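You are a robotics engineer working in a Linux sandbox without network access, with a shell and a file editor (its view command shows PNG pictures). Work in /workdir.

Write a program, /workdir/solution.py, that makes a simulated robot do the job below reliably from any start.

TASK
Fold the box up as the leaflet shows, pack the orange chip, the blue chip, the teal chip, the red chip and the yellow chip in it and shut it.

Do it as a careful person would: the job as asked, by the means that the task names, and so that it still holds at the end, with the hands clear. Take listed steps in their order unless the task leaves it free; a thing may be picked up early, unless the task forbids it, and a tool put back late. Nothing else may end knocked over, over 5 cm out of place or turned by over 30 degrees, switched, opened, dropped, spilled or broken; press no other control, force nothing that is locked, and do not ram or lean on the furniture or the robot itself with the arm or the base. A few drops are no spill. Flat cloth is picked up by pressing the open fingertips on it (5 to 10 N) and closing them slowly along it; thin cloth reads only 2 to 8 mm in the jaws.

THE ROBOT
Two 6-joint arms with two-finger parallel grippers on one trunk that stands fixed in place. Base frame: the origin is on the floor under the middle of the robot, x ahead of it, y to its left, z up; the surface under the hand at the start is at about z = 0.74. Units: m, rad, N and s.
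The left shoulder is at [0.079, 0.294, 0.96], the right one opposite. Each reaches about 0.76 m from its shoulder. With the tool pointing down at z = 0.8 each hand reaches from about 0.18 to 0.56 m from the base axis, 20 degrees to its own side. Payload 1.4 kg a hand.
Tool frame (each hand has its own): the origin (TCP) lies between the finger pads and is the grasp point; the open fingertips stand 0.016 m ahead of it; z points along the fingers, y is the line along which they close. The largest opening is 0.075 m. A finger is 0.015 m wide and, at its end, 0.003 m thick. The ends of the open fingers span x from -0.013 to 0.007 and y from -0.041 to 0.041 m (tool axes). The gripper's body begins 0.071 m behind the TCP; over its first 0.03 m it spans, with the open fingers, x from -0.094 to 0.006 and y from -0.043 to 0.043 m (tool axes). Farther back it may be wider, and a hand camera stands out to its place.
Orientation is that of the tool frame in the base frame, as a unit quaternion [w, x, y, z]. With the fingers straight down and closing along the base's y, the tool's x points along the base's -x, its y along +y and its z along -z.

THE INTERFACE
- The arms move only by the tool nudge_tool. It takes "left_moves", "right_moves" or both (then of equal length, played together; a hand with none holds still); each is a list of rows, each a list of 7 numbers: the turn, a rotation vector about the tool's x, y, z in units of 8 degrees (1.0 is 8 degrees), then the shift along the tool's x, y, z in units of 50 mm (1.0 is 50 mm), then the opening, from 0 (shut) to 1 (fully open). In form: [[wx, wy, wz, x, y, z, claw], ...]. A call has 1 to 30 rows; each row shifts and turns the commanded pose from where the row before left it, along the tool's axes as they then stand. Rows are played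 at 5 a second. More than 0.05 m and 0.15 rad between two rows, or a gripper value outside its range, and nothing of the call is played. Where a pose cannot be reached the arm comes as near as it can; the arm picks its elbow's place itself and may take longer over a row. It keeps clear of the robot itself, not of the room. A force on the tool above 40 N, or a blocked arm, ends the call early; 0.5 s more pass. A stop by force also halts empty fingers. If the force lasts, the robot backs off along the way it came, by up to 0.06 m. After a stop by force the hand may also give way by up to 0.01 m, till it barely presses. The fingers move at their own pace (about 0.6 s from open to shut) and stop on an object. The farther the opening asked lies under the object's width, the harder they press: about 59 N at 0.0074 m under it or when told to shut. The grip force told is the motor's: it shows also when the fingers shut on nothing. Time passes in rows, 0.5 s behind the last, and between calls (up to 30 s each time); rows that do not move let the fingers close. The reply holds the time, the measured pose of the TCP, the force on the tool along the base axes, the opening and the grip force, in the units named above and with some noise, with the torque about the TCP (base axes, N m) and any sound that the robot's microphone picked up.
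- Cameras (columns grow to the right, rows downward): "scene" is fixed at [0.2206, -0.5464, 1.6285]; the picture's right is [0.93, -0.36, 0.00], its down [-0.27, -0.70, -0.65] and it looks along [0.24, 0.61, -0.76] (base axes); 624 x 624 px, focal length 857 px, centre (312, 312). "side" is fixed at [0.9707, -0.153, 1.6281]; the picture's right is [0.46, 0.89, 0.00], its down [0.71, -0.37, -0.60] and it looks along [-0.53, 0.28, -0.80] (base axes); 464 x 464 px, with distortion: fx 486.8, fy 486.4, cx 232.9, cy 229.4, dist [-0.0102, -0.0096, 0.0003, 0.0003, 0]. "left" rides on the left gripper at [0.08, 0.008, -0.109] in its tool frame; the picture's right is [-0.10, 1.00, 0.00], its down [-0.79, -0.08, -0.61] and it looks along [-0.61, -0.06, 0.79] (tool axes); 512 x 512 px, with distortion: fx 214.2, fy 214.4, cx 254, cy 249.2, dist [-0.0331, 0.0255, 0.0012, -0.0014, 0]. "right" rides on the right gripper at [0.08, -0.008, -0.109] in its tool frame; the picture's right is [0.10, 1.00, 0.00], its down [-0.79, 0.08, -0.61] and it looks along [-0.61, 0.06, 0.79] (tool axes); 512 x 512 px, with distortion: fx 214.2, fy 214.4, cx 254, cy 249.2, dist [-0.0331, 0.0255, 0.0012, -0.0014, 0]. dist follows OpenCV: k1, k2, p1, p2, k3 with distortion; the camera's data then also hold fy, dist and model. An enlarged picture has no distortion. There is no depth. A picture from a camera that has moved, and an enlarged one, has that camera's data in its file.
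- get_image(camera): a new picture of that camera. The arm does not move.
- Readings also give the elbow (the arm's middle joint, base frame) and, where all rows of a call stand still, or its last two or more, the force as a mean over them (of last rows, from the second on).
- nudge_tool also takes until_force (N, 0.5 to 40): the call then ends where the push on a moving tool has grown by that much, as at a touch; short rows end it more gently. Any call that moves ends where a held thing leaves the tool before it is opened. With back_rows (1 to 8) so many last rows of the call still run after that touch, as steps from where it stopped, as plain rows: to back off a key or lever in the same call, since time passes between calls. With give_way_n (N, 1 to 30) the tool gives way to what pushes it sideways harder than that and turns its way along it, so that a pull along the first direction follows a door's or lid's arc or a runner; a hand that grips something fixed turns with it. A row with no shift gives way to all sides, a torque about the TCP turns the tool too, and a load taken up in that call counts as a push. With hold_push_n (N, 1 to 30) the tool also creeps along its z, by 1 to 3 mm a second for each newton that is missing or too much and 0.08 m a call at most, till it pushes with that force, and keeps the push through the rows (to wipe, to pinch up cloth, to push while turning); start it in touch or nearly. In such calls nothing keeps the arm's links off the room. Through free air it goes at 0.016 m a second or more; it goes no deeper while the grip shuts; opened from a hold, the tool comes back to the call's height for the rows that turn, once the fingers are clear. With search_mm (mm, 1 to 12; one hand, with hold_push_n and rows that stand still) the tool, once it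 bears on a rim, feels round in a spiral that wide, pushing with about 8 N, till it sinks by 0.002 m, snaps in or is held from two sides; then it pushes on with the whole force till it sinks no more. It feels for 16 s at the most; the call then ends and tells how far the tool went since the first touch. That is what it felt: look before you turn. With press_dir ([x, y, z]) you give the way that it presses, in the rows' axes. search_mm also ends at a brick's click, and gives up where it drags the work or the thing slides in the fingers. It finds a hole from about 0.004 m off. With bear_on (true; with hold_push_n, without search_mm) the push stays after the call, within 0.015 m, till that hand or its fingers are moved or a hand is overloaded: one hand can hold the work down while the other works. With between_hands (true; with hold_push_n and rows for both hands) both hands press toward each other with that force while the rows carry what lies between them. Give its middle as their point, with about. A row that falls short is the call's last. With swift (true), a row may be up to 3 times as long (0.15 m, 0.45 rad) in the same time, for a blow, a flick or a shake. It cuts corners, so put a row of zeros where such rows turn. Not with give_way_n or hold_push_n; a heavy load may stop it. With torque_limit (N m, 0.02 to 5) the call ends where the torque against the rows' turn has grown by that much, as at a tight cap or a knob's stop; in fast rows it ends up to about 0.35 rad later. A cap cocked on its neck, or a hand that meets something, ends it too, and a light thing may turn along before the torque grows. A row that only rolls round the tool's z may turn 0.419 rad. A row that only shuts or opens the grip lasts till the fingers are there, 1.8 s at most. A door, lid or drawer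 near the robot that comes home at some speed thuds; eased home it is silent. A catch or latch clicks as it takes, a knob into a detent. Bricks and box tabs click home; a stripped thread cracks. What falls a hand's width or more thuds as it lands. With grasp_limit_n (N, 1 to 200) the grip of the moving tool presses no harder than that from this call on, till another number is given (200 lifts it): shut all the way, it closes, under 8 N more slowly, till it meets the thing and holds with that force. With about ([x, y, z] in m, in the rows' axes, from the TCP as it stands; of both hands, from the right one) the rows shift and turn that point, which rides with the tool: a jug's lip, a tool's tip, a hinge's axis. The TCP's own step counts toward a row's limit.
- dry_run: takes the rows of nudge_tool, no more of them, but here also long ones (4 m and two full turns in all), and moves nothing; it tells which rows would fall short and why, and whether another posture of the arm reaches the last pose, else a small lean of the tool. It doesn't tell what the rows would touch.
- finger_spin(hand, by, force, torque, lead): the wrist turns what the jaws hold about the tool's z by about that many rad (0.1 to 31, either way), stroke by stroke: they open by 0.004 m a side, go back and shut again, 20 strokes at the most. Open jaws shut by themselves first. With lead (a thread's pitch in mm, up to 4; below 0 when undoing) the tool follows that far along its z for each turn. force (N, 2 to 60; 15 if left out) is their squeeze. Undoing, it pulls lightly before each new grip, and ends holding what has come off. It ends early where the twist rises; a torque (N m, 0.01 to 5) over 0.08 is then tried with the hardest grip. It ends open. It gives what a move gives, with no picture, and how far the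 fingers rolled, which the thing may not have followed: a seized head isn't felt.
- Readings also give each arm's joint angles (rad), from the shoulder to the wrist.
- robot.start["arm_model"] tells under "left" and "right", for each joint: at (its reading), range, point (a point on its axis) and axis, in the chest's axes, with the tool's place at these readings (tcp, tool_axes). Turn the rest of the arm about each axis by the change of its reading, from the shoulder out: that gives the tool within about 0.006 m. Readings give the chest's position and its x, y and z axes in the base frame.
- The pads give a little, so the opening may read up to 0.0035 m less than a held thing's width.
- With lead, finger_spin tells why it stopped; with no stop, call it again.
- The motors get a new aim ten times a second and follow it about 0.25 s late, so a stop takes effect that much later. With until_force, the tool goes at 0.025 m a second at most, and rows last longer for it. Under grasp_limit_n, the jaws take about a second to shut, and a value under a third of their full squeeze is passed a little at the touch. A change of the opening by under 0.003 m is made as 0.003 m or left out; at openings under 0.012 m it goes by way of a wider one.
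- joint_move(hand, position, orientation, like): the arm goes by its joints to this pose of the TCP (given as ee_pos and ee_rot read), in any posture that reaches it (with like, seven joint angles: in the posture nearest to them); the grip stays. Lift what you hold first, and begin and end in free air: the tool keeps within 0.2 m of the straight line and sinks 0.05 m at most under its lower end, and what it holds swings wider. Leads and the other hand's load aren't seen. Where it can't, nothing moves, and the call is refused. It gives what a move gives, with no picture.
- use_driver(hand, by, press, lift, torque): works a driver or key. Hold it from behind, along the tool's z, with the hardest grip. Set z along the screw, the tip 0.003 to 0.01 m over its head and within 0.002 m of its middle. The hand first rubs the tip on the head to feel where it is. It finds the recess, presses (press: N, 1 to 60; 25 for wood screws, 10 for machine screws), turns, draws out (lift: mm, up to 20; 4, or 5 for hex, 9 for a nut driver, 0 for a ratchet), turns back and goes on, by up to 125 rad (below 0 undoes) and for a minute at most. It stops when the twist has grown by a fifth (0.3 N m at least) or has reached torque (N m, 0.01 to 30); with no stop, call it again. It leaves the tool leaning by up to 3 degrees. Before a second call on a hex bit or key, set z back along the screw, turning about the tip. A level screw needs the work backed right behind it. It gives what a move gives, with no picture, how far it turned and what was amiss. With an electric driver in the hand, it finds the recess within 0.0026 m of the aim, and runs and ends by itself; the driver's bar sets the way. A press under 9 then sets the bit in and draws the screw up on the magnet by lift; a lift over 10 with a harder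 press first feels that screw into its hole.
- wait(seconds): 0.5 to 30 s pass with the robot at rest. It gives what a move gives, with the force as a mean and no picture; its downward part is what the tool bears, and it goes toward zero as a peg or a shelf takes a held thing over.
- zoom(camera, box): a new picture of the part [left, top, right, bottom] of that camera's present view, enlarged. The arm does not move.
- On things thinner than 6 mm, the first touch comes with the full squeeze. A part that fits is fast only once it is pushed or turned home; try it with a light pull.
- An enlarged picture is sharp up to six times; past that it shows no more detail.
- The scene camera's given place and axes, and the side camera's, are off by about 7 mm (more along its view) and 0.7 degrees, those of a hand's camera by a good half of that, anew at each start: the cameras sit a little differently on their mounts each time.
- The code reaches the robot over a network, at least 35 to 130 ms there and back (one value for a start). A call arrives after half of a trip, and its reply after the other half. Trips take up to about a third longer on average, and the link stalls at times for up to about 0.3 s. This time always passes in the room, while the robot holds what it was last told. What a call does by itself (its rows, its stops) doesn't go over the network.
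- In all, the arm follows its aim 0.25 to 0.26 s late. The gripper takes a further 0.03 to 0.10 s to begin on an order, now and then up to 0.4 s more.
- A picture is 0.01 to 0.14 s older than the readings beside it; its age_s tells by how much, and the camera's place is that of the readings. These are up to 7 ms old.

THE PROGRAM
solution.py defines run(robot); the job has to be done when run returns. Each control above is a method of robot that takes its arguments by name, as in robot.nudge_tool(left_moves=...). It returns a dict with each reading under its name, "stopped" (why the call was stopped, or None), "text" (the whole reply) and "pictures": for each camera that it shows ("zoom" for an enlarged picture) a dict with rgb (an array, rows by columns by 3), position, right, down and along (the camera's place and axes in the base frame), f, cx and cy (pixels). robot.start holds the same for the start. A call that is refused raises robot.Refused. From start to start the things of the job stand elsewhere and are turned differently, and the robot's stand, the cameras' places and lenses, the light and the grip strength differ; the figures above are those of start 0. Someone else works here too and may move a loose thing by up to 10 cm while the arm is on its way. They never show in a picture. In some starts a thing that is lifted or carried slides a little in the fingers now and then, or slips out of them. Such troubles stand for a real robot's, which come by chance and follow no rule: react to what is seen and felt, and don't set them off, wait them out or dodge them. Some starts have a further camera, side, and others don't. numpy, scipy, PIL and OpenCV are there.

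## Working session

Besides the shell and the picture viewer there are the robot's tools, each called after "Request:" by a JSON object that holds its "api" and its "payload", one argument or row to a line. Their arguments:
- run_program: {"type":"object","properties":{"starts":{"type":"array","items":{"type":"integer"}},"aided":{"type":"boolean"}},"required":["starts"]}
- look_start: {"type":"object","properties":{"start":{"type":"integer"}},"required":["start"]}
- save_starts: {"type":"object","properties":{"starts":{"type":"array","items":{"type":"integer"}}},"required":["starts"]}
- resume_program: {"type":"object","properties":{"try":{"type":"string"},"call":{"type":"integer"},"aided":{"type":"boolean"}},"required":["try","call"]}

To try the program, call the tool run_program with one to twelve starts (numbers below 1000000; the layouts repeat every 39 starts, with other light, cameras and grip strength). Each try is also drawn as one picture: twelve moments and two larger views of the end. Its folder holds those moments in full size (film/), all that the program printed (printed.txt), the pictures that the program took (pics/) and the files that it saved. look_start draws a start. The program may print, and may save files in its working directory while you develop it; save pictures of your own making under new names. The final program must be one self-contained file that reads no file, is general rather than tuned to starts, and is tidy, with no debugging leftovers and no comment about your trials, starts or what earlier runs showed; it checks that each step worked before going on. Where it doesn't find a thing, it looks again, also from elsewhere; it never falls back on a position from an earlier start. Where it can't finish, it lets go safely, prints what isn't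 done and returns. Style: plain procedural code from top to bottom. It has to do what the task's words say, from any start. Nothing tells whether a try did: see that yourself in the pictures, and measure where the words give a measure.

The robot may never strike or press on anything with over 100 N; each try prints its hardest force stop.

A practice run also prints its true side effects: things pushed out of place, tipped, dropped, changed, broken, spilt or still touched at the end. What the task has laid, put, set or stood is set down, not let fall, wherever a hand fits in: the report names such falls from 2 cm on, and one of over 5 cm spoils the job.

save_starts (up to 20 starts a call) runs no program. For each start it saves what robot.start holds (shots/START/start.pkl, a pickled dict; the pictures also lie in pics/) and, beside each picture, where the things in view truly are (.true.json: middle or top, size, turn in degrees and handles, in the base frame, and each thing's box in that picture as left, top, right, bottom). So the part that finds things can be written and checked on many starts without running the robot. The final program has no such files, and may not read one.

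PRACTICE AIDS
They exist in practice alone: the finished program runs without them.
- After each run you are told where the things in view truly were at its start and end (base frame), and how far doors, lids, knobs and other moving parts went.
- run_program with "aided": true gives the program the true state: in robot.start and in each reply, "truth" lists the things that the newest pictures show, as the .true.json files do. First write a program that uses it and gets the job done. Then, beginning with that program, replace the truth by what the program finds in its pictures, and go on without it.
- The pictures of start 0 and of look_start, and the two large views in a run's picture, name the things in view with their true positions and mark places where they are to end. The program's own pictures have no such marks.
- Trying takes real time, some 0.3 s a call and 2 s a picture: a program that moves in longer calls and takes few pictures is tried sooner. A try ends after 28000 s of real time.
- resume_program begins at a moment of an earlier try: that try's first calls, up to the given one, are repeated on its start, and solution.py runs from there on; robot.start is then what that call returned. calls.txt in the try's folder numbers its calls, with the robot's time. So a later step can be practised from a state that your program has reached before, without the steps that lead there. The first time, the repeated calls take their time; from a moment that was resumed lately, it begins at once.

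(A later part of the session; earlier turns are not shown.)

```bash
cd /workdir/src; cat c_to_look.py c_cam.py z_dev.py; cat ../dev/l.sh
```

```text
# ---------------------------------------------------------------- calibrating and looking

def find_blank():
    """Look over the table's left half, from one place after another, until the flat blank shows."""
    for x, y, turned in ((0.42, 0.22, 0), (0.42, 0.1, -0.5), (0.42, 0.33, 0.6), (0.55, 0.25, 0), (0.42, 0.45, 0)):
        view = attempt(view_from_above, "left", np.array([x, y, TABLE]), 0.23, turned, 0.16)
        fit = view and fit_blank(view, flat_pose(x, y - MIDDLE[1], 0), 0.2, 180)
        if fit:
            BOX["pose"] = shifted(fit["pose"], (view["pose"] - fit["view"]["pose"])[:3, 3] * (1, 1, 0))
            return
    raise Stuck("the blank is not to be seen")


def survey_poses(hand, count):
    """Tool poses of all sorts from which the hand's camera sees the flat blank, in an order that keeps the ways short."""
    rng, poses = np.random.default_rng(len(hand) + count), []
    for k in range(4000):
        target = apply(BOX["pose"], (rng.uniform(-0.06, 0.06), rng.uniform(-0.06, 0.16), 0))
        wide = k / 4000
        T = view_pose(hand, target, rng.uniform(0.24, 0.34 + 0.6 * wide), radial(hand, target) + rng.uniform(-1.5, 1.5),
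                      rng.uniform(-0.35, 0.7), rng.uniform(-0.65, 0.65))
        if 0.09 < T[2, 3] - TABLE < 0.26 and 0.29 < T[0, 3] < 0.5 and abs(T[1, 3] - SHOULDER[hand][1]) < 0.45 and margin(hand, T) > 0.2:
            poses.append(T)
        if len(poses) == count:
            break
    return sorted(poses, key=lambda T: ik(hand, T)[5])


def fit_arms(sightings):
    """Fit both arms' joint offsets, camera mounts and stands, and the blank's place, to the cameras' sightings of the blank."""
    start = BOX["pose"]
    spread = np.r_[np.tile(np.r_[np.radians([0.7, 0.5, 0.5, 2, 2, 2, 0.3, 0.3, 0.3]), [0.003] * 3, 0.005, 0.005], 2), 0.1, 0.1, 0.3]

    def errors(x):
        x = x * spread
        for hand, own in zip(SHOULDER, (x[:14], x[14:28])):
            ARMS[hand].update(offsets=own[:6], mount=ARMS[hand]["told_mount"] @ twist(own[6:12]), shift=frame(p=(*own[12:], 0)))
        BOX["pose"] = start @ flat_pose(*x[28:], z=0)
        return np.array([weight @ twist_of(inverse(BOX["pose"] @ seen) @ hand_camera(hand, q)) for hand, q, seen, weight in sightings])

    def robust(x):
        e = errors(x)
        size = np.sum(e * e, 1, keepdims=True) / 12 + 1e-9
        return np.r_[(e * np.sqrt(np.log1p(size) / size)).ravel(), x]

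    x = least_squares(lambda x: np.r_[errors(x).ravel() * 0.3, x], np.zeros(31), max_nfev=6).x
    return np.linalg.norm(errors(least_squares(robust, x, max_nfev=12).x), axis=1)


def sight_blank(hand, count, sightings):
    for T in survey_poses(hand, count):
        if can_go(hand, [T]):
            move(hand, [T] * 3, OPEN)
            view = take_view(hand, apply(BOX["pose"], OUTLINE * 1.15))
            fit = fit_blank(view, BOX["pose"], 0.07, 12)
            if fit:
                noise = np.linalg.inv(fit["information"][:6, :6]) + np.diag(np.repeat([D(0.12), 0.0006], 3) ** 2)
                sightings.append((hand, view["joints"], inverse(fit["pose"]) @ fit["view"]["pose"], np.linalg.cholesky(np.linalg.inv(noise)).T))
                if sum(s[0] == hand for s in sightings) in (1, 2, 4):
                    fit_arms(sightings)
    park(hand)


def calibrate():
    """Find the blank, and learn from views of it where the hands and their cameras really are."""
    for _ in range(3):
        park("right")
        find_blank()
        park("left")
        sightings = []
        for hand, count in (("left", 10), ("right", 14), ("left", 6)):
            sight_blank(hand, count, sightings)
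        if len(sightings) >= 12:
            errors, hands = fit_arms(sightings), np.array([s[0] for s in sightings])
            if all((errors[hands == hand] < 6).sum() >= max(6, 0.75 * (hands == hand).sum()) for hand in SHOULDER):
                return
    raise Stuck("the hands' cameras do not agree on the blank")


def viewpoints(hand, names):
    """Where to aim for these creases, and the turns from the radial to look from: first across the crease, then unlike that."""
    target = apply(BOX["pose"], (0, 0.03, 0.01))
    if not names:
        return target, [0, 0.6, -0.6, 0]
    crease = apply(panel_frames(BOX["pose"], BOX["angles"])[names[0]], PANELS[names[0]][1])
    target = target + 0.7 * (crease - target)
    if hand == "right" or "ear" in names[0]:
        return target, [0, 0.6, -0.6, 0]
    across = {turned: math.cos(radial(hand, target) + turned - yaw_of(crease_frame(names[0], BOX["pose"]))) for turned in (0, 0.5, -0.5, 1, -1)}
    first = max(across, key=lambda turned: abs(across[turned]) + 0.25 * (across[turned] < 0) - 0.25 * abs(turned))
    return target, [first] + sorted(across, key=lambda turned: -abs(across[turned] - across[first]) - 0.2 * abs(turned - first))[:3]


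def look(*names, hand="left"):
    """Bring the box's pose and these creases' angles up to date, looking again from elsewhere in doubt. Gives the last view."""
    height, fits = 0.11 if BOX["angles"]["back wall"] < 10 and "back wall" not in names else 0.17, []
    for k in range(4):
        target, turns = viewpoints(hand, names)
        view = attempt(view_from_above, hand, target, 0.19 if fits or k == 0 else 0.28, turns[k], height)
        found = view and fit_box(view, names)
        if not found:
            continue
        doubt = np.linalg.norm((found["pose"] - BOX["pose"])[:3, 3]) > 0.05 or found["share"] < 0.56
        fits.append(found)
        fit, lead = fit_creases(fits, names) if names else (found, math.inf)
        BOX["pose"] = fit["pose"]
        if not doubt and lead > 10 or len(fits) == 3:
            break
    if not fits:
        raise Stuck("the box is not to be seen")
    BOX["angles"] = fit["angles"]
    return fit["view"]


def find_board():
    """Find the chips, and under them their board."""
    middle = np.array([0.42, -0.08, TABLE + BOARD_HEIGHT + CHIP_HEIGHT])
    for turned in (0, 0.5, -0.5, 0):
        view = view_from_above("right", middle, 0.24, turned)
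        seen = squares(view, flat_pose(*middle[:2], 0, middle[2]), 0.26, np.radians(range(0, 90, 6)), 0.002)
        seen = {colour: pose[:3, 3] for colour, (worth, pose) in seen.items() if worth > 0.28}
        CHIPS.update(seen)
        if seen:
            middle = np.median(list(seen.values()), 0)
            BOARD["pose"], share = fit_board(view, middle)
            if len(seen) == len(HUES) and share > 0.4:
                break
    park("right")
    if not BOARD:
        raise Stuck("the chips are not to be seen")


def find_chip(colour):
    """The pose of a chip's underside: from close by where it was last seen, else from farther off and from other sides."""
    places = [(CHIPS.get(colour, BOARD["pose"][:3, 3]), 0.13, 0), (BOARD["pose"][:3, 3], 0.24, 0.5), (BOX["pose"][:3, 3], 0.2, 0),
              (BOARD["pose"][:3, 3], 0.24, -0.5), (np.array([0.42, 0.05, TABLE]), 0.28, 0), (np.array([0.42, -0.3, TABLE]), 0.28, 0)]
    for middle, reach, turned in places:
        for _ in range(2):
            view = attempt(view_from_above, "right", middle, reach, turned, 0.11 if middle[1] < 0.1 else 0.17)
            chip = view and sight_chip(view, colour, middle, reach)
            if chip is None:
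                break
            CHIPS[colour] = chip[:3, 3]
            if reach < 0.15 or in_box(CHIPS[colour]):
                return chip
            middle, reach = CHIPS[colour], 0.13
    raise Stuck(f"the {colour} chip is not to be seen")
# ---------------------------------------------------------------- cameras

def camera_pose(pic):
    u, _, vt = np.linalg.svd(np.array([pic["right"], pic["down"], pic["along"]], float).T)
    return frame(u @ vt, pic["position"])


def project(pic, points):
    """Column and row of points that are given in the camera's own axes."""
    x, y = (points[..., k] / np.maximum(points[..., 2], 1e-3) for k in (0, 1))
    if "dist" in pic:
        k1, k2, p1, p2, k3 = pic["dist"]
        x, y = np.clip(x, -2, 2), np.clip(y, -2, 2)
        r2 = x * x + y * y
        g = 1 + r2 * (k1 + r2 * (k2 + r2 * k3))
        x, y = x * g + 2 * p1 * x * y + p2 * (r2 + 2 * x * x), y * g + p1 * (r2 + 2 * y * y) + 2 * p2 * x * y
    return np.stack([pic["cx"] - 0.5 + pic["f"] * x, pic["cy"] - 0.5 + pic.get("fy", pic["f"]) * y], -1)


def wake(robot):
    NOW.update(robot=robot, reply=robot.start, clicks=0)
    for hand in SHOULDER:
        mount = inverse(read_pose(hand)) @ camera_pose(robot.start["pictures"][hand])
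        ARMS[hand] = dict(aim=read_pose(hand), gap=OPEN, trim=np.zeros(6), bias=np.zeros(6), offsets=np.zeros(6),
                          shift=np.eye(4), level=0.0, unsure=False, mount=mount, told_mount=mount)


def hand_camera(hand, q):
    """Where the hand's camera really is, for joint angles that include the sag."""
    arm = ARMS[hand]
    return arm["shift"] @ fk(hand, q + arm["offsets"])[0] @ arm["mount"]


def view_pose(hand, target, distance, heading, pitch, lean=0.0):
    """The tool pose from which the hand's camera sees target well above the fingertips."""
    R, mount = tool_axes(heading, pitch, lean), ARMS[hand]["mount"]
    return frame(R, target - R @ (mount[:3, 3] + distance * mount[:3, :3] @ unit((0, -0.42, 1))))


def take_view(hand, points):
    """An enlarged picture of these points by the hand's camera, with the camera's calibrated pose."""
    arm, whole = ARMS[hand], NOW["robot"].start["pictures"][hand]
    size = len(whole["rgb"])
    uv = np.clip(project(whole, apply(inverse(true_pose(hand) @ arm["mount"]), points)), 0, (size, 0.62 * size))
    half = int(np.clip(np.ptp(uv, axis=0).max() / 2, 45, size / 2))
    u, v = (int(k) for k in np.clip((uv.min(0) + uv.max(0)) / 2, half, size - half))
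    pic = NOW["robot"].zoom(camera=hand, box=[u - half, v - half, u + half, v + half])["pictures"]["zoom"]
    q = ik(hand, camera_pose(pic) @ inverse(arm["told_mount"]))
    q = q + sag(*fk(hand, q))
    return prepare(dict(pic, hand=hand, joints=q, pose=hand_camera(hand, q), mount=arm["mount"]))


def view_from_above(hand, target, reach, turned=0, height=0.11):
    """Put the hand's camera over target and enlarge what lies within reach of it; turned is from the radial."""
    rise(hand)
    for share in (1, 0.7, 0.4, 0):
        for extra in (0, 10, -10, 20, -20, 30):
            out, swing = D(np.clip((radius(hand, target) - 0.38) * 110, -17, 28) + extra), turned * share
            poses = [view_pose(hand, target, d, radial(hand, target) + swing, D(12) + out * math.cos(swing), -out * math.sin(swing))
                     for d in np.arange(0.05 + 1.6 * reach, 0.7, 0.02)]
            T = next((T for T in poses if T[2, 3] > TABLE + TIP + height), poses[-1])
            if margin(hand, T) > 0.1 and T[0, 3] > 0.24 and T[1, 3] * np.sign(SHOULDER[hand][1]) > -0.12 and can_go(hand, [T]):
                move(hand, [T] * 3, OPEN)
                return take_view(hand, target + [(1.15 * reach * math.cos(a), 1.15 * reach * math.sin(a), 0) for a in np.arange(8) * math.pi / 4])
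    raise Blocked(f"the {hand} camera finds no place to look from")
# ---------------------------------------------------------------- dev hooks
import glob, os, pickle, sys, traceback
DEV = dict(calls=0, truth=[], ang={}, n=0, resume=None)
def log(*a):
    with open("log.txt", "a") as f: print(*a, file=f)
TRUE_NAME = {n: "box " + n.replace("flap", "lid flap").replace(" wing", " lid wing") for n in NAMES[1:]}
def absorb(r):
    if not isinstance(r, dict) or not r.get("truth"): return
    DEV["truth"] = r["truth"]
    for t in r["truth"]:
        for n, tn in TRUE_NAME.items():
            if t["name"] == tn: DEV["ang"][n] = t["now"]; DEV.setdefault("when", {})[n] = DEV["calls"]
        if t["name"] == "box": DEV["pose"] = flat_pose(*t["centre"][:2], D(t["yaw"])); DEV["tilt"] = t["tilt"]
        if t["name"].endswith("chip"): DEV[t["name"]] = t
class Spy:
    def __init__(self, robot): self.r = robot; self.start = robot.start; self.Refused = robot.Refused
    def __getattr__(self, k):
        def call(**kw):
            DEV["calls"] += 1; r = getattr(self.r, k)(**kw); absorb(r)
            if k == "joint_move": log("   sync", DEV["calls"], kw["hand"], "was off", (twist_of(inverse(ARMS[kw["hand"]]["aim"]) @ read_pose(kw["hand"])) * [57, 57, 57, 1e3, 1e3, 1e3]).round(1), r["stopped"] or ""); DEV["time"] = r["time"]
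            if k == "nudge_tool":
                DEV["time"] = r["time"]
                note = " ".join(l for l in r["text"].split("\n") if l and not re.match(r"(stops so|time|left_|right_|chest|truth|\w+ joints allow)", l))
                if note and "passed its limit" not in note: log("   >", DEV["calls"], note[:DEV.get("long", 400 if "held" in note else 70)])
            if k == "wait": DEV["time"] = r["time"]
            return r
        return call
STOP_AT = None
_take_view = take_view
def take_view(hand, points):
    view = _take_view(hand, points); os.makedirs("views", exist_ok=True); DEV["views"] = DEV.get("views", 0) + 1
    f = sys._getframe(1); who = []
    while f: who.append(f); f = f.f_back
    kind = next(f for f in who if f.f_code.co_name in ("look", "sight_blank", "find_blank", "find_chip", "find_board") and "hand" in f.f_locals or f.f_code.co_name.startswith("find_"))
    pickle.dump(dict(view={k: v for k, v in view.items() if k not in ("maps", "gradients", "free")}, kind={"sight_blank": "cal", "find_chip": "chip", "find_board": "board"}.get(kind.f_code.co_name, kind.f_code.co_name),
                     names=kind.f_locals.get("names"), colour=kind.f_locals.get("colour"), before=dict(BOX, angles=dict(BOX["angles"])), truth=DEV["truth"], board=dict(BOARD), gauge=DEV.get("gauge"),
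                     true_pose=DEV.get("pose"), true_angles=dict(DEV["ang"]), when=dict(DEV.get("when", {})), call=DEV["calls"]), open(f"views/{DEV['calls']:04d}.pkl", "wb"))
    return view
def brief(ang): return " ".join(f"{''.join(w[0] for w in n.split()) if ' ' in n else n}={a:.0f}" for n, a in ang.items() if abs(a) > 1.5)
def save_state():
    pics = {k: dict(p, rgb=np.zeros((len(p["rgb"]), 1, 3), np.uint8)) for k, p in NOW["robot"].start["pictures"].items()}
    pickle.dump(dict(ARMS=ARMS, BOX=BOX, BOARD=BOARD, CHIPS=CHIPS, DEV=DEV, NOW={k: v for k, v in NOW.items() if k != "robot"}, name=DEV["step"], pictures=pics), open(f"state_{DEV['calls']:04d}.pkl", "wb"))
_look = look
def look(*names, hand="left"):
    before, call, n = BOX["pose"], DEV["calls"], DEV.get("views", 0); r = _look(*names, hand=hand); save_state(); out = []
    for name in names:
        t = DEV["ang"].get(name) if DEV.get("when", {}).get(name, 0) > call else None; a = BOX["angles"][name]
        out.append(f"{''.join(w[0] for w in name.split())}{a:.0f}" + ("?" if t is None and "gauge" in DEV else "" if t is None or abs(t - a) < 4 else f"/{t:.0f}"))
    moved = (inverse(before) @ BOX["pose"])[:2, 3] * 1000
    if np.linalg.norm(moved) > 6: out.append("mv%.0f,%.0f" % tuple(moved))
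    if "gauge" in DEV:
        e = inverse(DEV["pose"]) @ DEV["gauge"] @ BOX["pose"]
        if np.linalg.norm(e[:2, 3]) > .0035 or abs(yaw_of(e)) > .02: out.append("err%.0f,%.0f,%.0f" % (*e[:2, 3] * 1000, math.degrees(yaw_of(e))))
        if DEV["tilt"]: out.append(f"tilt{DEV['tilt']}")
    log("L", DEV["calls"], DEV.pop("last", "")[:12].replace("roll_up", "r").replace("sweep_ear", "e").replace(":True", "+").replace(":False", "") + "(" + " ".join(out) + ")" + "*" * (DEV["views"] - n - 1))
    log("#", DEV["calls"], BOX["pose"][:2, 3].round(3), round(math.degrees(yaw_of(BOX["pose"]))), brief(BOX["angles"]), "| true", brief(DEV["ang"]))
    return r
_sight_chip = sight_chip
def sight_chip(view, colour, near, reach):
    c = _sight_chip(view, colour, near, reach); t = DEV.get(colour + " chip")
    log("   ", colour, "none" if c is None else ("in %.0f,%.0f,%.0f" % (*apply(inverse(BOX["pose"]), c[:3, 3])[:2] * 1000, (math.degrees(yaw_of(c) - yaw_of(BOX["pose"])) + 45) % 90 - 45) if in_box(c[:3, 3]) else "at %.0f,%.0f" % tuple(c[:2, 3] * 1000))
        + (" e%.0f,%.0f,%.0f" % tuple((apply(DEV["gauge"], c[:3, 3]) + .008 * UP - t["centre"]) * 1000) + (f" tilt{t['tilt']}" if t["tilt"] else "") if t and "gauge" in DEV else ""))
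    return c
_persist = persist
def persist(step, *args):
    name = " ".join([step.__name__, *args])
    if DEV["resume"]:
        if DEV["resume"] != name: return
        DEV["resume"] = None
    if STOP_AT == name: raise Stuck("dev stop")
    DEV["step"] = name; save_state()
    log(f"== {name} @{DEV['calls']} t={DEV.get('time', 0):.0f} lv", *[round(a["level"] * 1000) for a in ARMS.values()])
    def traced(*a):
        try: return step(*a)
        except Exception as e:
            log("   ERR", repr(e)[:120], [(f.name, f.lineno) for f in traceback.extract_tb(e.__traceback__)][1:5]); raise
    _persist(traced, *args)
    if name == "calibrate" and "pose" in DEV:
        DEV["gauge"] = DEV["pose"] @ inverse(BOX["pose"]); log("   gauge", ((DEV["pose"] - BOX["pose"])[:2, 3] * 1000).round(), round(math.degrees(yaw_of(DEV["gauge"])), 1))
_wake = wake
def wake(robot):
    spy = Spy(robot); absorb(robot.start); NOW["robot"] = spy
    if robot.start["time"] == 0: _wake(spy)
    if robot.start["time"] > 0:
        states = [pickle.load(open(f, "rb")) for f in sorted(glob.glob("/workdir/runs/*_start" + os.getcwd().split("start")[-1] + "/state_*.pkl"))[::-1][:400]]
        s = min((s for s in states if s["DEV"].get("time")), key=lambda s: abs(s["DEV"]["time"] - robot.start["time"]))
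        ARMS.update(s["ARMS"]); BOX.update(s["BOX"]); BOARD.update(s["BOARD"]); CHIPS.update(s["CHIPS"]); DEV.update(s["DEV"], resume=s["name"]); NOW.update(s["NOW"]); spy.start = dict(robot.start, pictures=s["pictures"])
        for a in ARMS.values(): a.setdefault("level", 0.0); a.setdefault("unsure", True)
        log("resume dt", robot.start["time"] - s["DEV"]["time"])
        if abs(s["DEV"]["time"] - robot.start["time"]) > 1.5:
            log("inexact resume"); r = robot.start; NOW["reply"] = r
            for h, a in ARMS.items():
                a.update(aim=read_pose(h), gap=min(read_gap(h), OPEN), trim=a["bias"]); spy.joint_move(hand=h, position=r[h + "_ee_pos"], orientation=r[h + "_ee_rot"], like=r[h + "_joint angles"])
            absorb(r)
def keep(rgb):
    DEV["shown"] = DEV.get("shown", 0) + 1; cv2.imwrite(f"s{DEV['shown']:02d}.png", rgb[..., ::-1])
def show(hand, box=(130, 90, 380, 340)): keep(NOW["robot"].zoom(camera=hand, box=list(box))["pictures"]["zoom"]["rgb"])
def spring(h):
    q = ik(h, read_pose(h)); T, J = fk(h, q); tau = (q - ik(h, ARMS[h]["aim"]) + ARMS[h]["bias"]) / SOFT
    p = apply(T, (0, 0, TIP)); M = np.array([np.r_[np.cross(a, p - o), a] for o, a in J]); w = np.array([1, 1, 1, 5, 5, 5.])
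    return np.linalg.lstsq(np.r_[M * w[:, None], np.c_[np.zeros((3, 3)), np.eye(3) * 3]], np.r_[tau * w, 0, 0, 0], rcond=None)[0][:3]
def tell(tag, h, name, *names):
    C = crease_frame(name, DEV["pose"]); T = inverse(C) @ true_pose(h); g = read_gap(h); tips = sorted((apply(T, (.004, k * g / 2, TIP)) * 1000 for k in (1, -1)), key=lambda p: p[0])
    log("  ", tag, "I", tips[0].round(1), "O", tips[1][::2].round(1), "psi", round(math.degrees(math.atan2(T[0, 2], -T[2, 2]))), "F", (C[:3, :3].T @ spring(h)).round(), "box", (DEV["pose"][:2, 3] * 1000).round(), round(NOW["reply"][h + "_contact_force"][2]), "G", round(read_grip(h)), f"g{g*1000:.1f}", *[DEV["ang"].get(n) for n in (name, *names)], f"tilt{DEV['tilt']}" if DEV["tilt"] else "")
_attempt = attempt
def attempt(step, *args, **options):
    def traced(*a, **k):
        try: return step(*a, **k)
        except Blocked as e:
            log("   BLOCKED", step.__name__, re.sub(r"stopped in | hand|the force on the tool passed its limit at|\(the re.*", "", str(e))[:70], [f.lineno for f in traceback.extract_tb(e.__traceback__)][1:3]); raise
    r = _attempt(traced, *args, **options)
    if step is not view_from_above: DEV["last"] = step.__name__ + ("" if r is None else f":{r}")
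    return r
_fit_arms = fit_arms
def fit_arms(sightings):
    e = _fit_arms(sightings)
    if len(sightings) > 16 and sightings[-1][0] == "left":
        log("   cal", len(e), "right", sum(s[0] == "right" for s in sightings), "worst", np.sort(e)[-4:].round())
        for h, a in ARMS.items(): log("#  ", h, np.degrees(a["offsets"]).round(1), (a["shift"][:2, 3] * 1000).round(), (twist_of(inverse(a["told_mount"]) @ a["mount"]) * [57, 57, 57, 1e3, 1e3, 1e3]).round(1))
    return e
def peek(tag, names=("back wall", "lid", "flap", "right wing", "left wing"), cams=("side", "scene"), half=0.13, kept=True):
    for cam in cams:
        if cam in NOW["robot"].start["pictures"]:
            p = NOW["robot"].start["pictures"][cam]; c = apply(inverse(camera_pose(p)), apply(DEV["pose"], (0, 0.01, .04))); u, v = project(p, c); h = half * p["f"] / c[2]; n = len(p["rgb"])
            u, v = np.clip((u, v), h, n - h); rgb = NOW["robot"].zoom(camera=cam, box=[int(u - h), int(v - h), int(u + h), int(v + h)])["pictures"]["zoom"]["rgb"].copy()
            if kept: cv2.putText(rgb, str(tag), (4, 24), 0, .9, (255, 255, 0), 2); keep(rgb); kept = False
    call = DEV["calls"] - len(cams)
    log("  ", tag, *[f"{n[0]}{n.split()[-1][0]}={DEV['ang'].get(n)}" + "?" * (DEV["when"].get(n, 0) <= call) for n in names], "box", (DEV["pose"][:2, 3] * 1000).round(), round(math.degrees(yaw_of(DEV["pose"]))), f"tilt{DEV['tilt']}" if DEV["tilt"] else "",
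        *[x for h in ARMS for x in (h[0], (apply(inverse(DEV["pose"]) @ true_pose(h), (0, 0, TIP)) * 1000).round(), (DEV["pose"][:3, :3].T @ spring(h)).round())])
#!/bin/bash
python3 - "$@" <<'P'
import sys,re,os
for d in sys.argv[1:]:
    print("#####",d); out=[]
    for l in open(d+"/log.txt"):
        l=l.rstrip()
        if l.startswith("L "): out.append(l.split(" ",2)[2] if not os.environ.get("C") else l[2:].replace(" ",":",1))
        elif l.startswith("=="): out.append("\n"+l[3:])
        elif l.startswith("   sync") or l.startswith("#") or "held thing" in l and ">" in l[:5] and not os.environ.get("H"): pass
        else: out.append("{"+re.sub(r"\s+"," ",l.strip())[:int(os.environ.get('W',100))]+"}")
    print(" ".join(out)[:int(os.environ.get('N',5000))]); print(open(d+"/printed.txt").read()[-300:])
P
```

```bash
cd /workdir/runs; N=2600 C=1 ../dev/l.sh 109_start54 109_start51 109_start62
```

```text
##### 109_start54

calibrate @0 t=0 lv 0 0 {cal 30 right 14 worst [3. 4. 5. 7.]} {gauge [ 8. -1.] -0.3} 
find_board @98 t=123 lv 0 0 
fold_sides @102 t=132 lv 0 0 112:slide() 122:r:Fals(rs16) 132:r:Fals(rs36/32) 144:r+(rs72) 159:r+(rs82) 169:carry() 178:r:Fals(ls6/1 err-4,1,-0) 188:r:Fals(ls10/4 err-5,1,-0) 199:r:Fals(ls8 err-4,0,-0) 211:r:Fals(ls25 err-5,2,-0) 223:r+(ls68 err-5,1,-0) 242:r+(ls83 err-4,1,0)* 
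fold_ears @242 t=485 lv -1 0 255:e(rbe48) 267:e(rbe85 err-4,1,-0) 282:e(lbe52 err-5,1,-0)* 295:e(lbe80 err-6,1,-0) 305:carry(mv5,-7) 318:e(rfe44) 331:e(rfe85) 344:e(lfe52) 356:e(lfe82) 365:square_up(rs82) 374:square_up(ls81) 
fold_front_wall @374 t=746 lv -1 0 385:r:Fals(wt10) {BLOCKED roll_up row 2 (left): 42 N [1128, 316]} 400:r(wt18 mv7,4) 410:r:Fals(wt30/21 mv14,10) 424:r+(wt30/22 mv13,8) 434:carry(mv-12,4) 447:r:Fals(wt19 mv5,9)* 457:r:Fals(wt32/22) 471:r+(wt24/18 mv13,17) 481:carry(mv-13,2) 493:r:Fals(wt32/22 mv0,13) 507:r+(wt26/17 mv12,16) 517:carry(mv-12,3) 528:r:Fals(wt32/22 mv-1,12) 542:r+(wt24/16 mv11,16) 552:carry(mv-11,1) 566:r:Fals(wt21 mv-0,13)* 578:r:Fals(wt30/22 mv-1,7) 592:r+(wt20 mv13,20) 602:carry(mv-12,3) 612:r:Fals(wt20 mv-0,10) 623:r:Fals(wt20 mv2,8) 634:r:Fals(wt28/20 mv2,12) 644:carry(mv-12,3) 656:r:Fals(wt28/22 mv6,11) 673:r+(wt19 mv12,16)* 685:r:Fals(wt24/18) {ERR Stuck('the wall top does not stay folded') [('fold_front_wall', 1537), ('curl', 1161)]}
Stopped: the wall top does not stay folded. Not done: fold the front wall, crease the wings and the flap, raise the back wall, put the box ready, pack the orange chip, pack the blue chip, pack the teal chip, pack the red chip, pack the yellow chip, shut the lid.

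##### 109_start51

calibrate @0 t=0 lv 0 0 {cal 30 right 14 worst [3. 4. 4. 5.]} {gauge [-6. 6.] 0.1} 
find_board @98 t=129 lv 0 0 
fold_sides @105 t=144 lv 0 0 114:slide(mv18,-2) {BLOCKED roll_up row 3 (left): 40 N [1113, 316]} 127:r(rs-2) 137:r:Fals(rs16) {BLOCKED roll_up row 2 (left): 40 N [1113, 316]} 150:r(rs16) 163:r:Fals(rs38)* 176:r+(rs76) 188:r+(rs84) 198:carry(mv2,-6) 208:r:Fals(ls10/2) 219:r:Fals(ls24) 231:r+(ls74) 247:r+(ls80) 
fold_ears @247 t=474 lv 0 0 259:e(rbe52) 271:e(rbe84) 286:e(lbe58)* 298:e(lbe86) 308:carry(mv-7,9) 321:e(rfe46) 333:e(rfe82) 345:e(lfe56) 357:e(lfe85 err3,2,0) 366:square_up(rs85) 374:square_up(ls80) 
fold_front_wall @374 t=736 lv 0 0 383:r:Fals(wt10) 393:r:Fals(wt24/19) 405:r:Fals(wt34) 419:r+(wt70) 429:carry(mv-1,10) 434:(fw1) 499:wrap_wall(fw90 wt81/70 iw96/107)* {> 505 heard: click, click} 510:seat_tabs(fw91 wt81 iw96) 
crease_lid @510 t=998 lv -1 -3 520:r:Fals(rw6 err2,4,-1) 533:r:Fals(rw10)* 546:r:Fals(rw41)* 561:r+(rw79)* 576:r+(rw85)* 586:carry() 602:r:Fals(lw20 err0,4,-0)** 615:r:Fals(lw42)* 631:r+(lw72)* 646:r+(lw84)* {BLOCKED roll_up row 1 (left): 40 N [1113, 316]} 662:r(lw86)* 672:carry() 682:r:Fals(f24/18) 696:r:Fals(f40 err-2,7,-1)* 709:r+(f68 err-1,4,-0) 
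fold_back_wall @709 t=1441 lv 0 -3 721:tip_back(bw38 mv5,-3) 
ready_to_pack @721 t=1477 lv 0 -3 731:carry() 736:() 
pack orange @736 t=1504 lv 0 -3 {orange at 260,-195 e-2,-0,0} {BLOCKED put_chip row 4 (right): the held thing left the tool; the commanded pose is now [1368, 316]} 752:put_chip() {orange none} {orange at 264,-193 e-3,1,0} 774:put_chip() {orange in -42,34,-0 e3,-3,0} 
pack blue @774 t=1553 lv 0 -3 {blue at 297,-288 e-5,-1,0} 796:put_chip() {blue in 47,33,1 e0,-1,0} 
pack teal @796 t=1583 lv 0 -3 {teal at 347,-200 e-3,-0,0} 824:put_chip() {teal in 0,30,-0 e0,-1,0} 
pack red @824 t=1621 lv 0 -3 {red at 385,-292 e-5,-2,0} 845:put_chip() {red in -31,-22,1 e3,-0,0} 
pack yellow @845 t=1649 lv 0 -3 {yellow at 433,-205 e-5,-3,0} 866:put_chip() {yellow in 36,-22,2 e1,0,0} 
shut @866 t=1675 lv 0 -3 {BLOCKED close_lid row 2 (left): 42 N [1466, 1466]} 904:close_lid(bw51? l20 f104/64 mv11,-30) {> 906 right hand out of reach, approached as far as the arm can: row 3 (row} {BLOCKED close_lid out of reach [1465, 1419]} 914:close_lid(bw38? l54? f33/64) {> 916 right hand out of reach, approached as far as the arm can: row 2 (row} {BLOCKED close_lid out of reach [1465, 1419]} 924:close_lid(bw39? l54? f33/64) {ERR Stuck('the lid does not stay shut') [('shut', 1484)]}
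Stopped: the lid does not stay shut. Not done: shut the lid.

##### 109_start62

calibrate @0 t=0 lv 0 0 {cal 30 right 14 worst [4. 4. 4. 5.]} {gauge [1. 2.] 0.2} 
find_board @98 t=127 lv 0 0 
fold_sides @105 t=142 lv 0 0 114:slide(mv-1,38) 124:slide(mv-3,8) 134:r:Fals(ls6) 147:r:Fals(ls28)* 160:r+(ls74) 176:r+(ls82) 186:carry(mv2,-8) 198:r:Fals(rs-0) {BLOCKED roll_up row 2 (left): 40 N [1113, 316]} 209:r(rs-0) {BLOCKED roll_up row 1 (left): 40 N [1113, 316]} 221:r(rs-0) {BLOCKED roll_up row 2 (left): 40 N [1113, 316]} 233:r(rs-0) {BLOCKED roll_up row 3 (left): 40 N [1113, 316]} 245:r(rs0) {BLOCKED roll_up row 2 (left): 40 N [1113, 316]} 256:r(rs-0) {BLOCKED roll_up row 3 (left): 40 N [1113, 316]} 267:r(rs0) {BLOCKED roll_up row 1 (left): 40 N [1113, 316]} 279:r(rs0) {BLOCKED roll_up row 2 (left): 40 N [1113, 316]} 290:r(rs0) 301:r:Fals(rs16) 315:r:Fals(rs33)* 328:r+(rs76) 343:r+(rs78) 358:r+(rs86) 
fold_ears @358 t=655 lv -1 0 371:e(rbe42) 383:e(rbe80) 395:e(lbe56) 408:e(lbe82) 418:carry() 431:e(rfe42) 443:e(rfe84) 457:e(lfe52) 470:e(lfe84) 479:square_up(rs83) 487:square_up(ls82) 
fold_front_wall @487 t=922 lv -1 0 499:r:Fals(wt6) 510:r:Fals(wt10 mv9,2) 522:r:Fals(wt16 mv8,1) 535:r:Fals(wt22)* 549:r:Fals(wt28)* 562:r+(wt69) 572:carry() 577:(fw-0? mv9,1 err9,0,-0) 641:wrap_wall(fw56 wt67/62 iw48/54 mv-7,-9 err1,-4,0)* 645:(fw50? mv10,11 err11,8,0) 703:wrap_wall(fw54 wt67/59 iw48/55 mv-9,-11) 707:(fw51? mv10,9 err10,7,0) 761:wrap_wall(fw57 wt68/58 iw45/56 mv-10,-12 err-0,-4,-1) 765:(fw51? mv12,11 err12,7,-1) 822:wrap_wall(fw76/83 wt64 iw39/59 mv-10,-11)* 826:(fw79? mv13,10 err13,8,0) 880:wrap_wall(fw88 wt65 iw46/60 mv-14,-11) 884:(fw88? mv13,10 err13,7,-0) 936:wrap_wall(fw50 wt74/58 iw46/58 mv-13,-8) 940:(fw50? mv9,10 err10,7,1) 993:wrap_wall(fw53/14 wt75? iw49/87 mv-9,-8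) {ERR Stuck('the front wall does not stay wrapped') [('fold_front_wall', 1550)]}
Stopped: the front wall does not stay wrapped. Not done: fold the front wall, crease the wings and the flap, raise the back wall, put the box ready, pack the orange chip, pack the blue chip, pack the teal chip, pack the red chip, pack the yellow chip, shut the lid.
```

```bash
cd /workdir/runs; grep -a "^#" 109_start54/log.txt | awk '$2>=374' | sed 's/rs=[^|]*lbe=[0-9]*//; s/[rl]s=[0-9]* //g; s/[rl][fb]e=[0-9]* *//g' | cut -c1-120; for s in 43 44 45 47 48 52 55 56 78; do N=9000 C=1 ../dev/l.sh 109_start$s | grep -a "^fold_front" | cut -c1-520; done
```

```text
#   left [-0.9 -0.2  0.2  3.  -1.4 -0.2] [5. 1.] [ 0.1  0.2  0.3 -6.5  1.7  0.3]
#   right [-0.2 -0.6  0.3 -0.8  0.1  1.5] [-5. -1.] [ 0.  -0.4 -0.3 -3.4  0.3  1.9]
# 374 [0.406 0.275] 21  | true 
# 385 [0.41  0.275] 20 wt=10  | true wt=8 
# 400 [0.416 0.281] 16 wt=18  | true wt=15 
# 410 [0.426 0.294] 12 wt=30  | true wt=21 
# 424 [0.437 0.305] 11 wt=30  | true wt=22 
# 434 [0.387 0.279] 22 wt=22  | true wt=22 
# 447 [0.389 0.289] 20 wt=19  | true wt=22 
# 457 [0.388 0.295] 18 wt=32  | true wt=22 
# 471 [0.395 0.316] 16 wt=24  | true wt=18 
# 481 [0.388 0.277] 22 wt=20  | true wt=18 
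# 493 [0.383 0.289] 20 wt=32  | true wt=22 
# 507 [0.389 0.309] 18 wt=26  | true wt=17 
# 517 [0.388 0.278] 21 wt=21  | true wt=17 
# 528 [0.383 0.289] 20 wt=32  | true wt=22 
# 542 [0.387 0.308] 18 wt=24  | true wt=16 
# 552 [0.389 0.277] 21 wt=22  | true wt=16 
# 566 [0.384 0.289] 19 wt=21  | true wt=22 
# 578 [0.381 0.295] 17 wt=30  | true wt=22 
# 592 [0.387 0.318] 16 wt=20  | true wt=16 
# 602 [0.387 0.278] 22 wt=15  | true wt=16 
# 612 [0.383 0.288] 22 wt=20  | true wt=16 
# 623 [0.383 0.296] 21 wt=20  | true wt=16 
# 634 [0.38  0.309] 22 wt=28  | true wt=20 
# 644 [0.388 0.278] 22 wt=22  | true wt=20 
# 656 [0.389 0.29 ] 21 wt=28  | true wt=22 
# 673 [0.395 0.309] 20 wt=19  | true wt=18 
# 685 [0.397 0.304] 20 wt=24  | true wt=18 
fold_front_wall @359 t=696 lv -1 0 370:r:Fals(wt9) 383:r:Fals(wt18 mv10,8) 395:r:Fals(wt30/23 mv6,9) 409:r:Fals(wt34)* 422:r+(wt75) 432:carry() 437:(fw0 err4,4,-0) 496:wrap_wall(fw100/90 wt84/70 iw96/107 mv-3,-6) {> 504 heard: click, click} 509:seat_tabs(fw90 wt83 iw95) 
fold_front_wall @430 t=825 lv -1 0 440:r:Fals(wt10) 453:r:Fals(wt28/21) 466:r+(wt66) 476:carry() 481:(fw0) 538:wrap_wall(fw89 wt81/70 iw96/108) {> 543 heard: click, click} 548:seat_tabs(fw91 wt82 iw96) 
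fold_front_wall @423 t=812 lv -1 0 434:r:Fals(wt8) 445:r:Fals(wt16/11 mv10,8) 455:r:Fals(wt28/19 mv8,0) {BLOCKED roll_up row 9 (left): 43 N [1128, 316]} 469:r(wt36/28) 481:r+(wt62 mv7,-1) 494:r+(wt74) 504:carry() 509:(fw-1 err4,4,-0) 571:wrap_wall(fw90 wt81/70 iw96/107 mv-5,-4) {> 578 heard: click, click} 583:seat_tabs(fw91 wt82 iw96) 
fold_front_wall @366 t=710 lv -1 0 377:r:Fals(wt4) 387:r:Fals(wt6 mv9,1) 397:r:Fals(wt6 mv8,-1) 408:r:Fals(wt7 mv8,5) 418:carry() {BLOCKED roll_up row 2 (left): 43 N [1128, 316]} 432:r(wt14 mv5,4) 442:r:Fals(wt28/22) 452:r:Fals(wt38/33) 464:r+(wt68) 474:carry() 479:(fw2) {BLOCKED wrap_wall row 2 (right): 46 N [1278, 316]} 529:wrap_wall(fw48/53 wt81/70 iw6 mv2,-8) 533:(fw53) 587:wrap_wall(fw89 wt81/70 iw96/107) {> 595 heard: click, click} 600:seat_tabs(fw90 wt82 iw96) 
fold_front_wall @369 t=752 lv 0 0 378:r:Fals(wt12) 390:r:Fals(wt28/23) 402:r+(wt72) 412:carry() 417:(fw1) 476:wrap_wall(fw90 wt81/70 iw96/108 mv-1,-9) {> 483 heard: click, click} 488:seat_tabs(fw90 wt82 iw96) 
fold_front_wall @388 t=756 lv -1 0 399:r:Fals(wt10) 411:r:Fals(wt22) 422:r:Fals(wt32/27) 435:r+(wt67) 445:carry() 450:(fw-1 err3,3,0) 510:wrap_wall(fw99/90 wt84/70 iw96/107 mv-1,-11 err0,-6,-0)* {> 515 heard: click, click} 520:seat_tabs(fw90 wt82 iw96) 
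fold_front_wall @356 t=723 lv -1 0 368:r:Fals(wt3) 379:r:Fals(wt16) 389:r:Fals(wt26) 402:r+(wt66) 412:carry() 417:(fw2 err2,3,0) 479:wrap_wall(fw41/90 wt72 iw44/107 mv1,-10 err3,-1,1)* 486:(fw88 err4,2,1)* 542:wrap_wall(fw89 wt81/70 iw96/107) {> 550 heard: click, click} 555:seat_tabs(fw90 wt82 iw96) 
fold_front_wall @361 t=710 lv 0 0 373:r:Fals(wt5) 384:r:Fals(wt18) 397:r:Fals(wt23)* 410:r:Fals(wt40)* 423:r+(wt70) 433:carry() 438:(fw-0) {> 491 heard: click, click} 505:wrap_wall(fw93/89 wt87/81 iw96 mv3,-8 err4,-3,-0)* 
fold_front_wall @390 t=769 lv 2 0 401:r:Fals(wt10) 411:r:Fals(wt20) 427:r:Fals(wt24)* 441:r+(wt68) 451:carry(mv-1,10) 456:(fw-0) {> 503 heard: click, click} 515:wrap_wall(fw90 wt82 iw96) 
```

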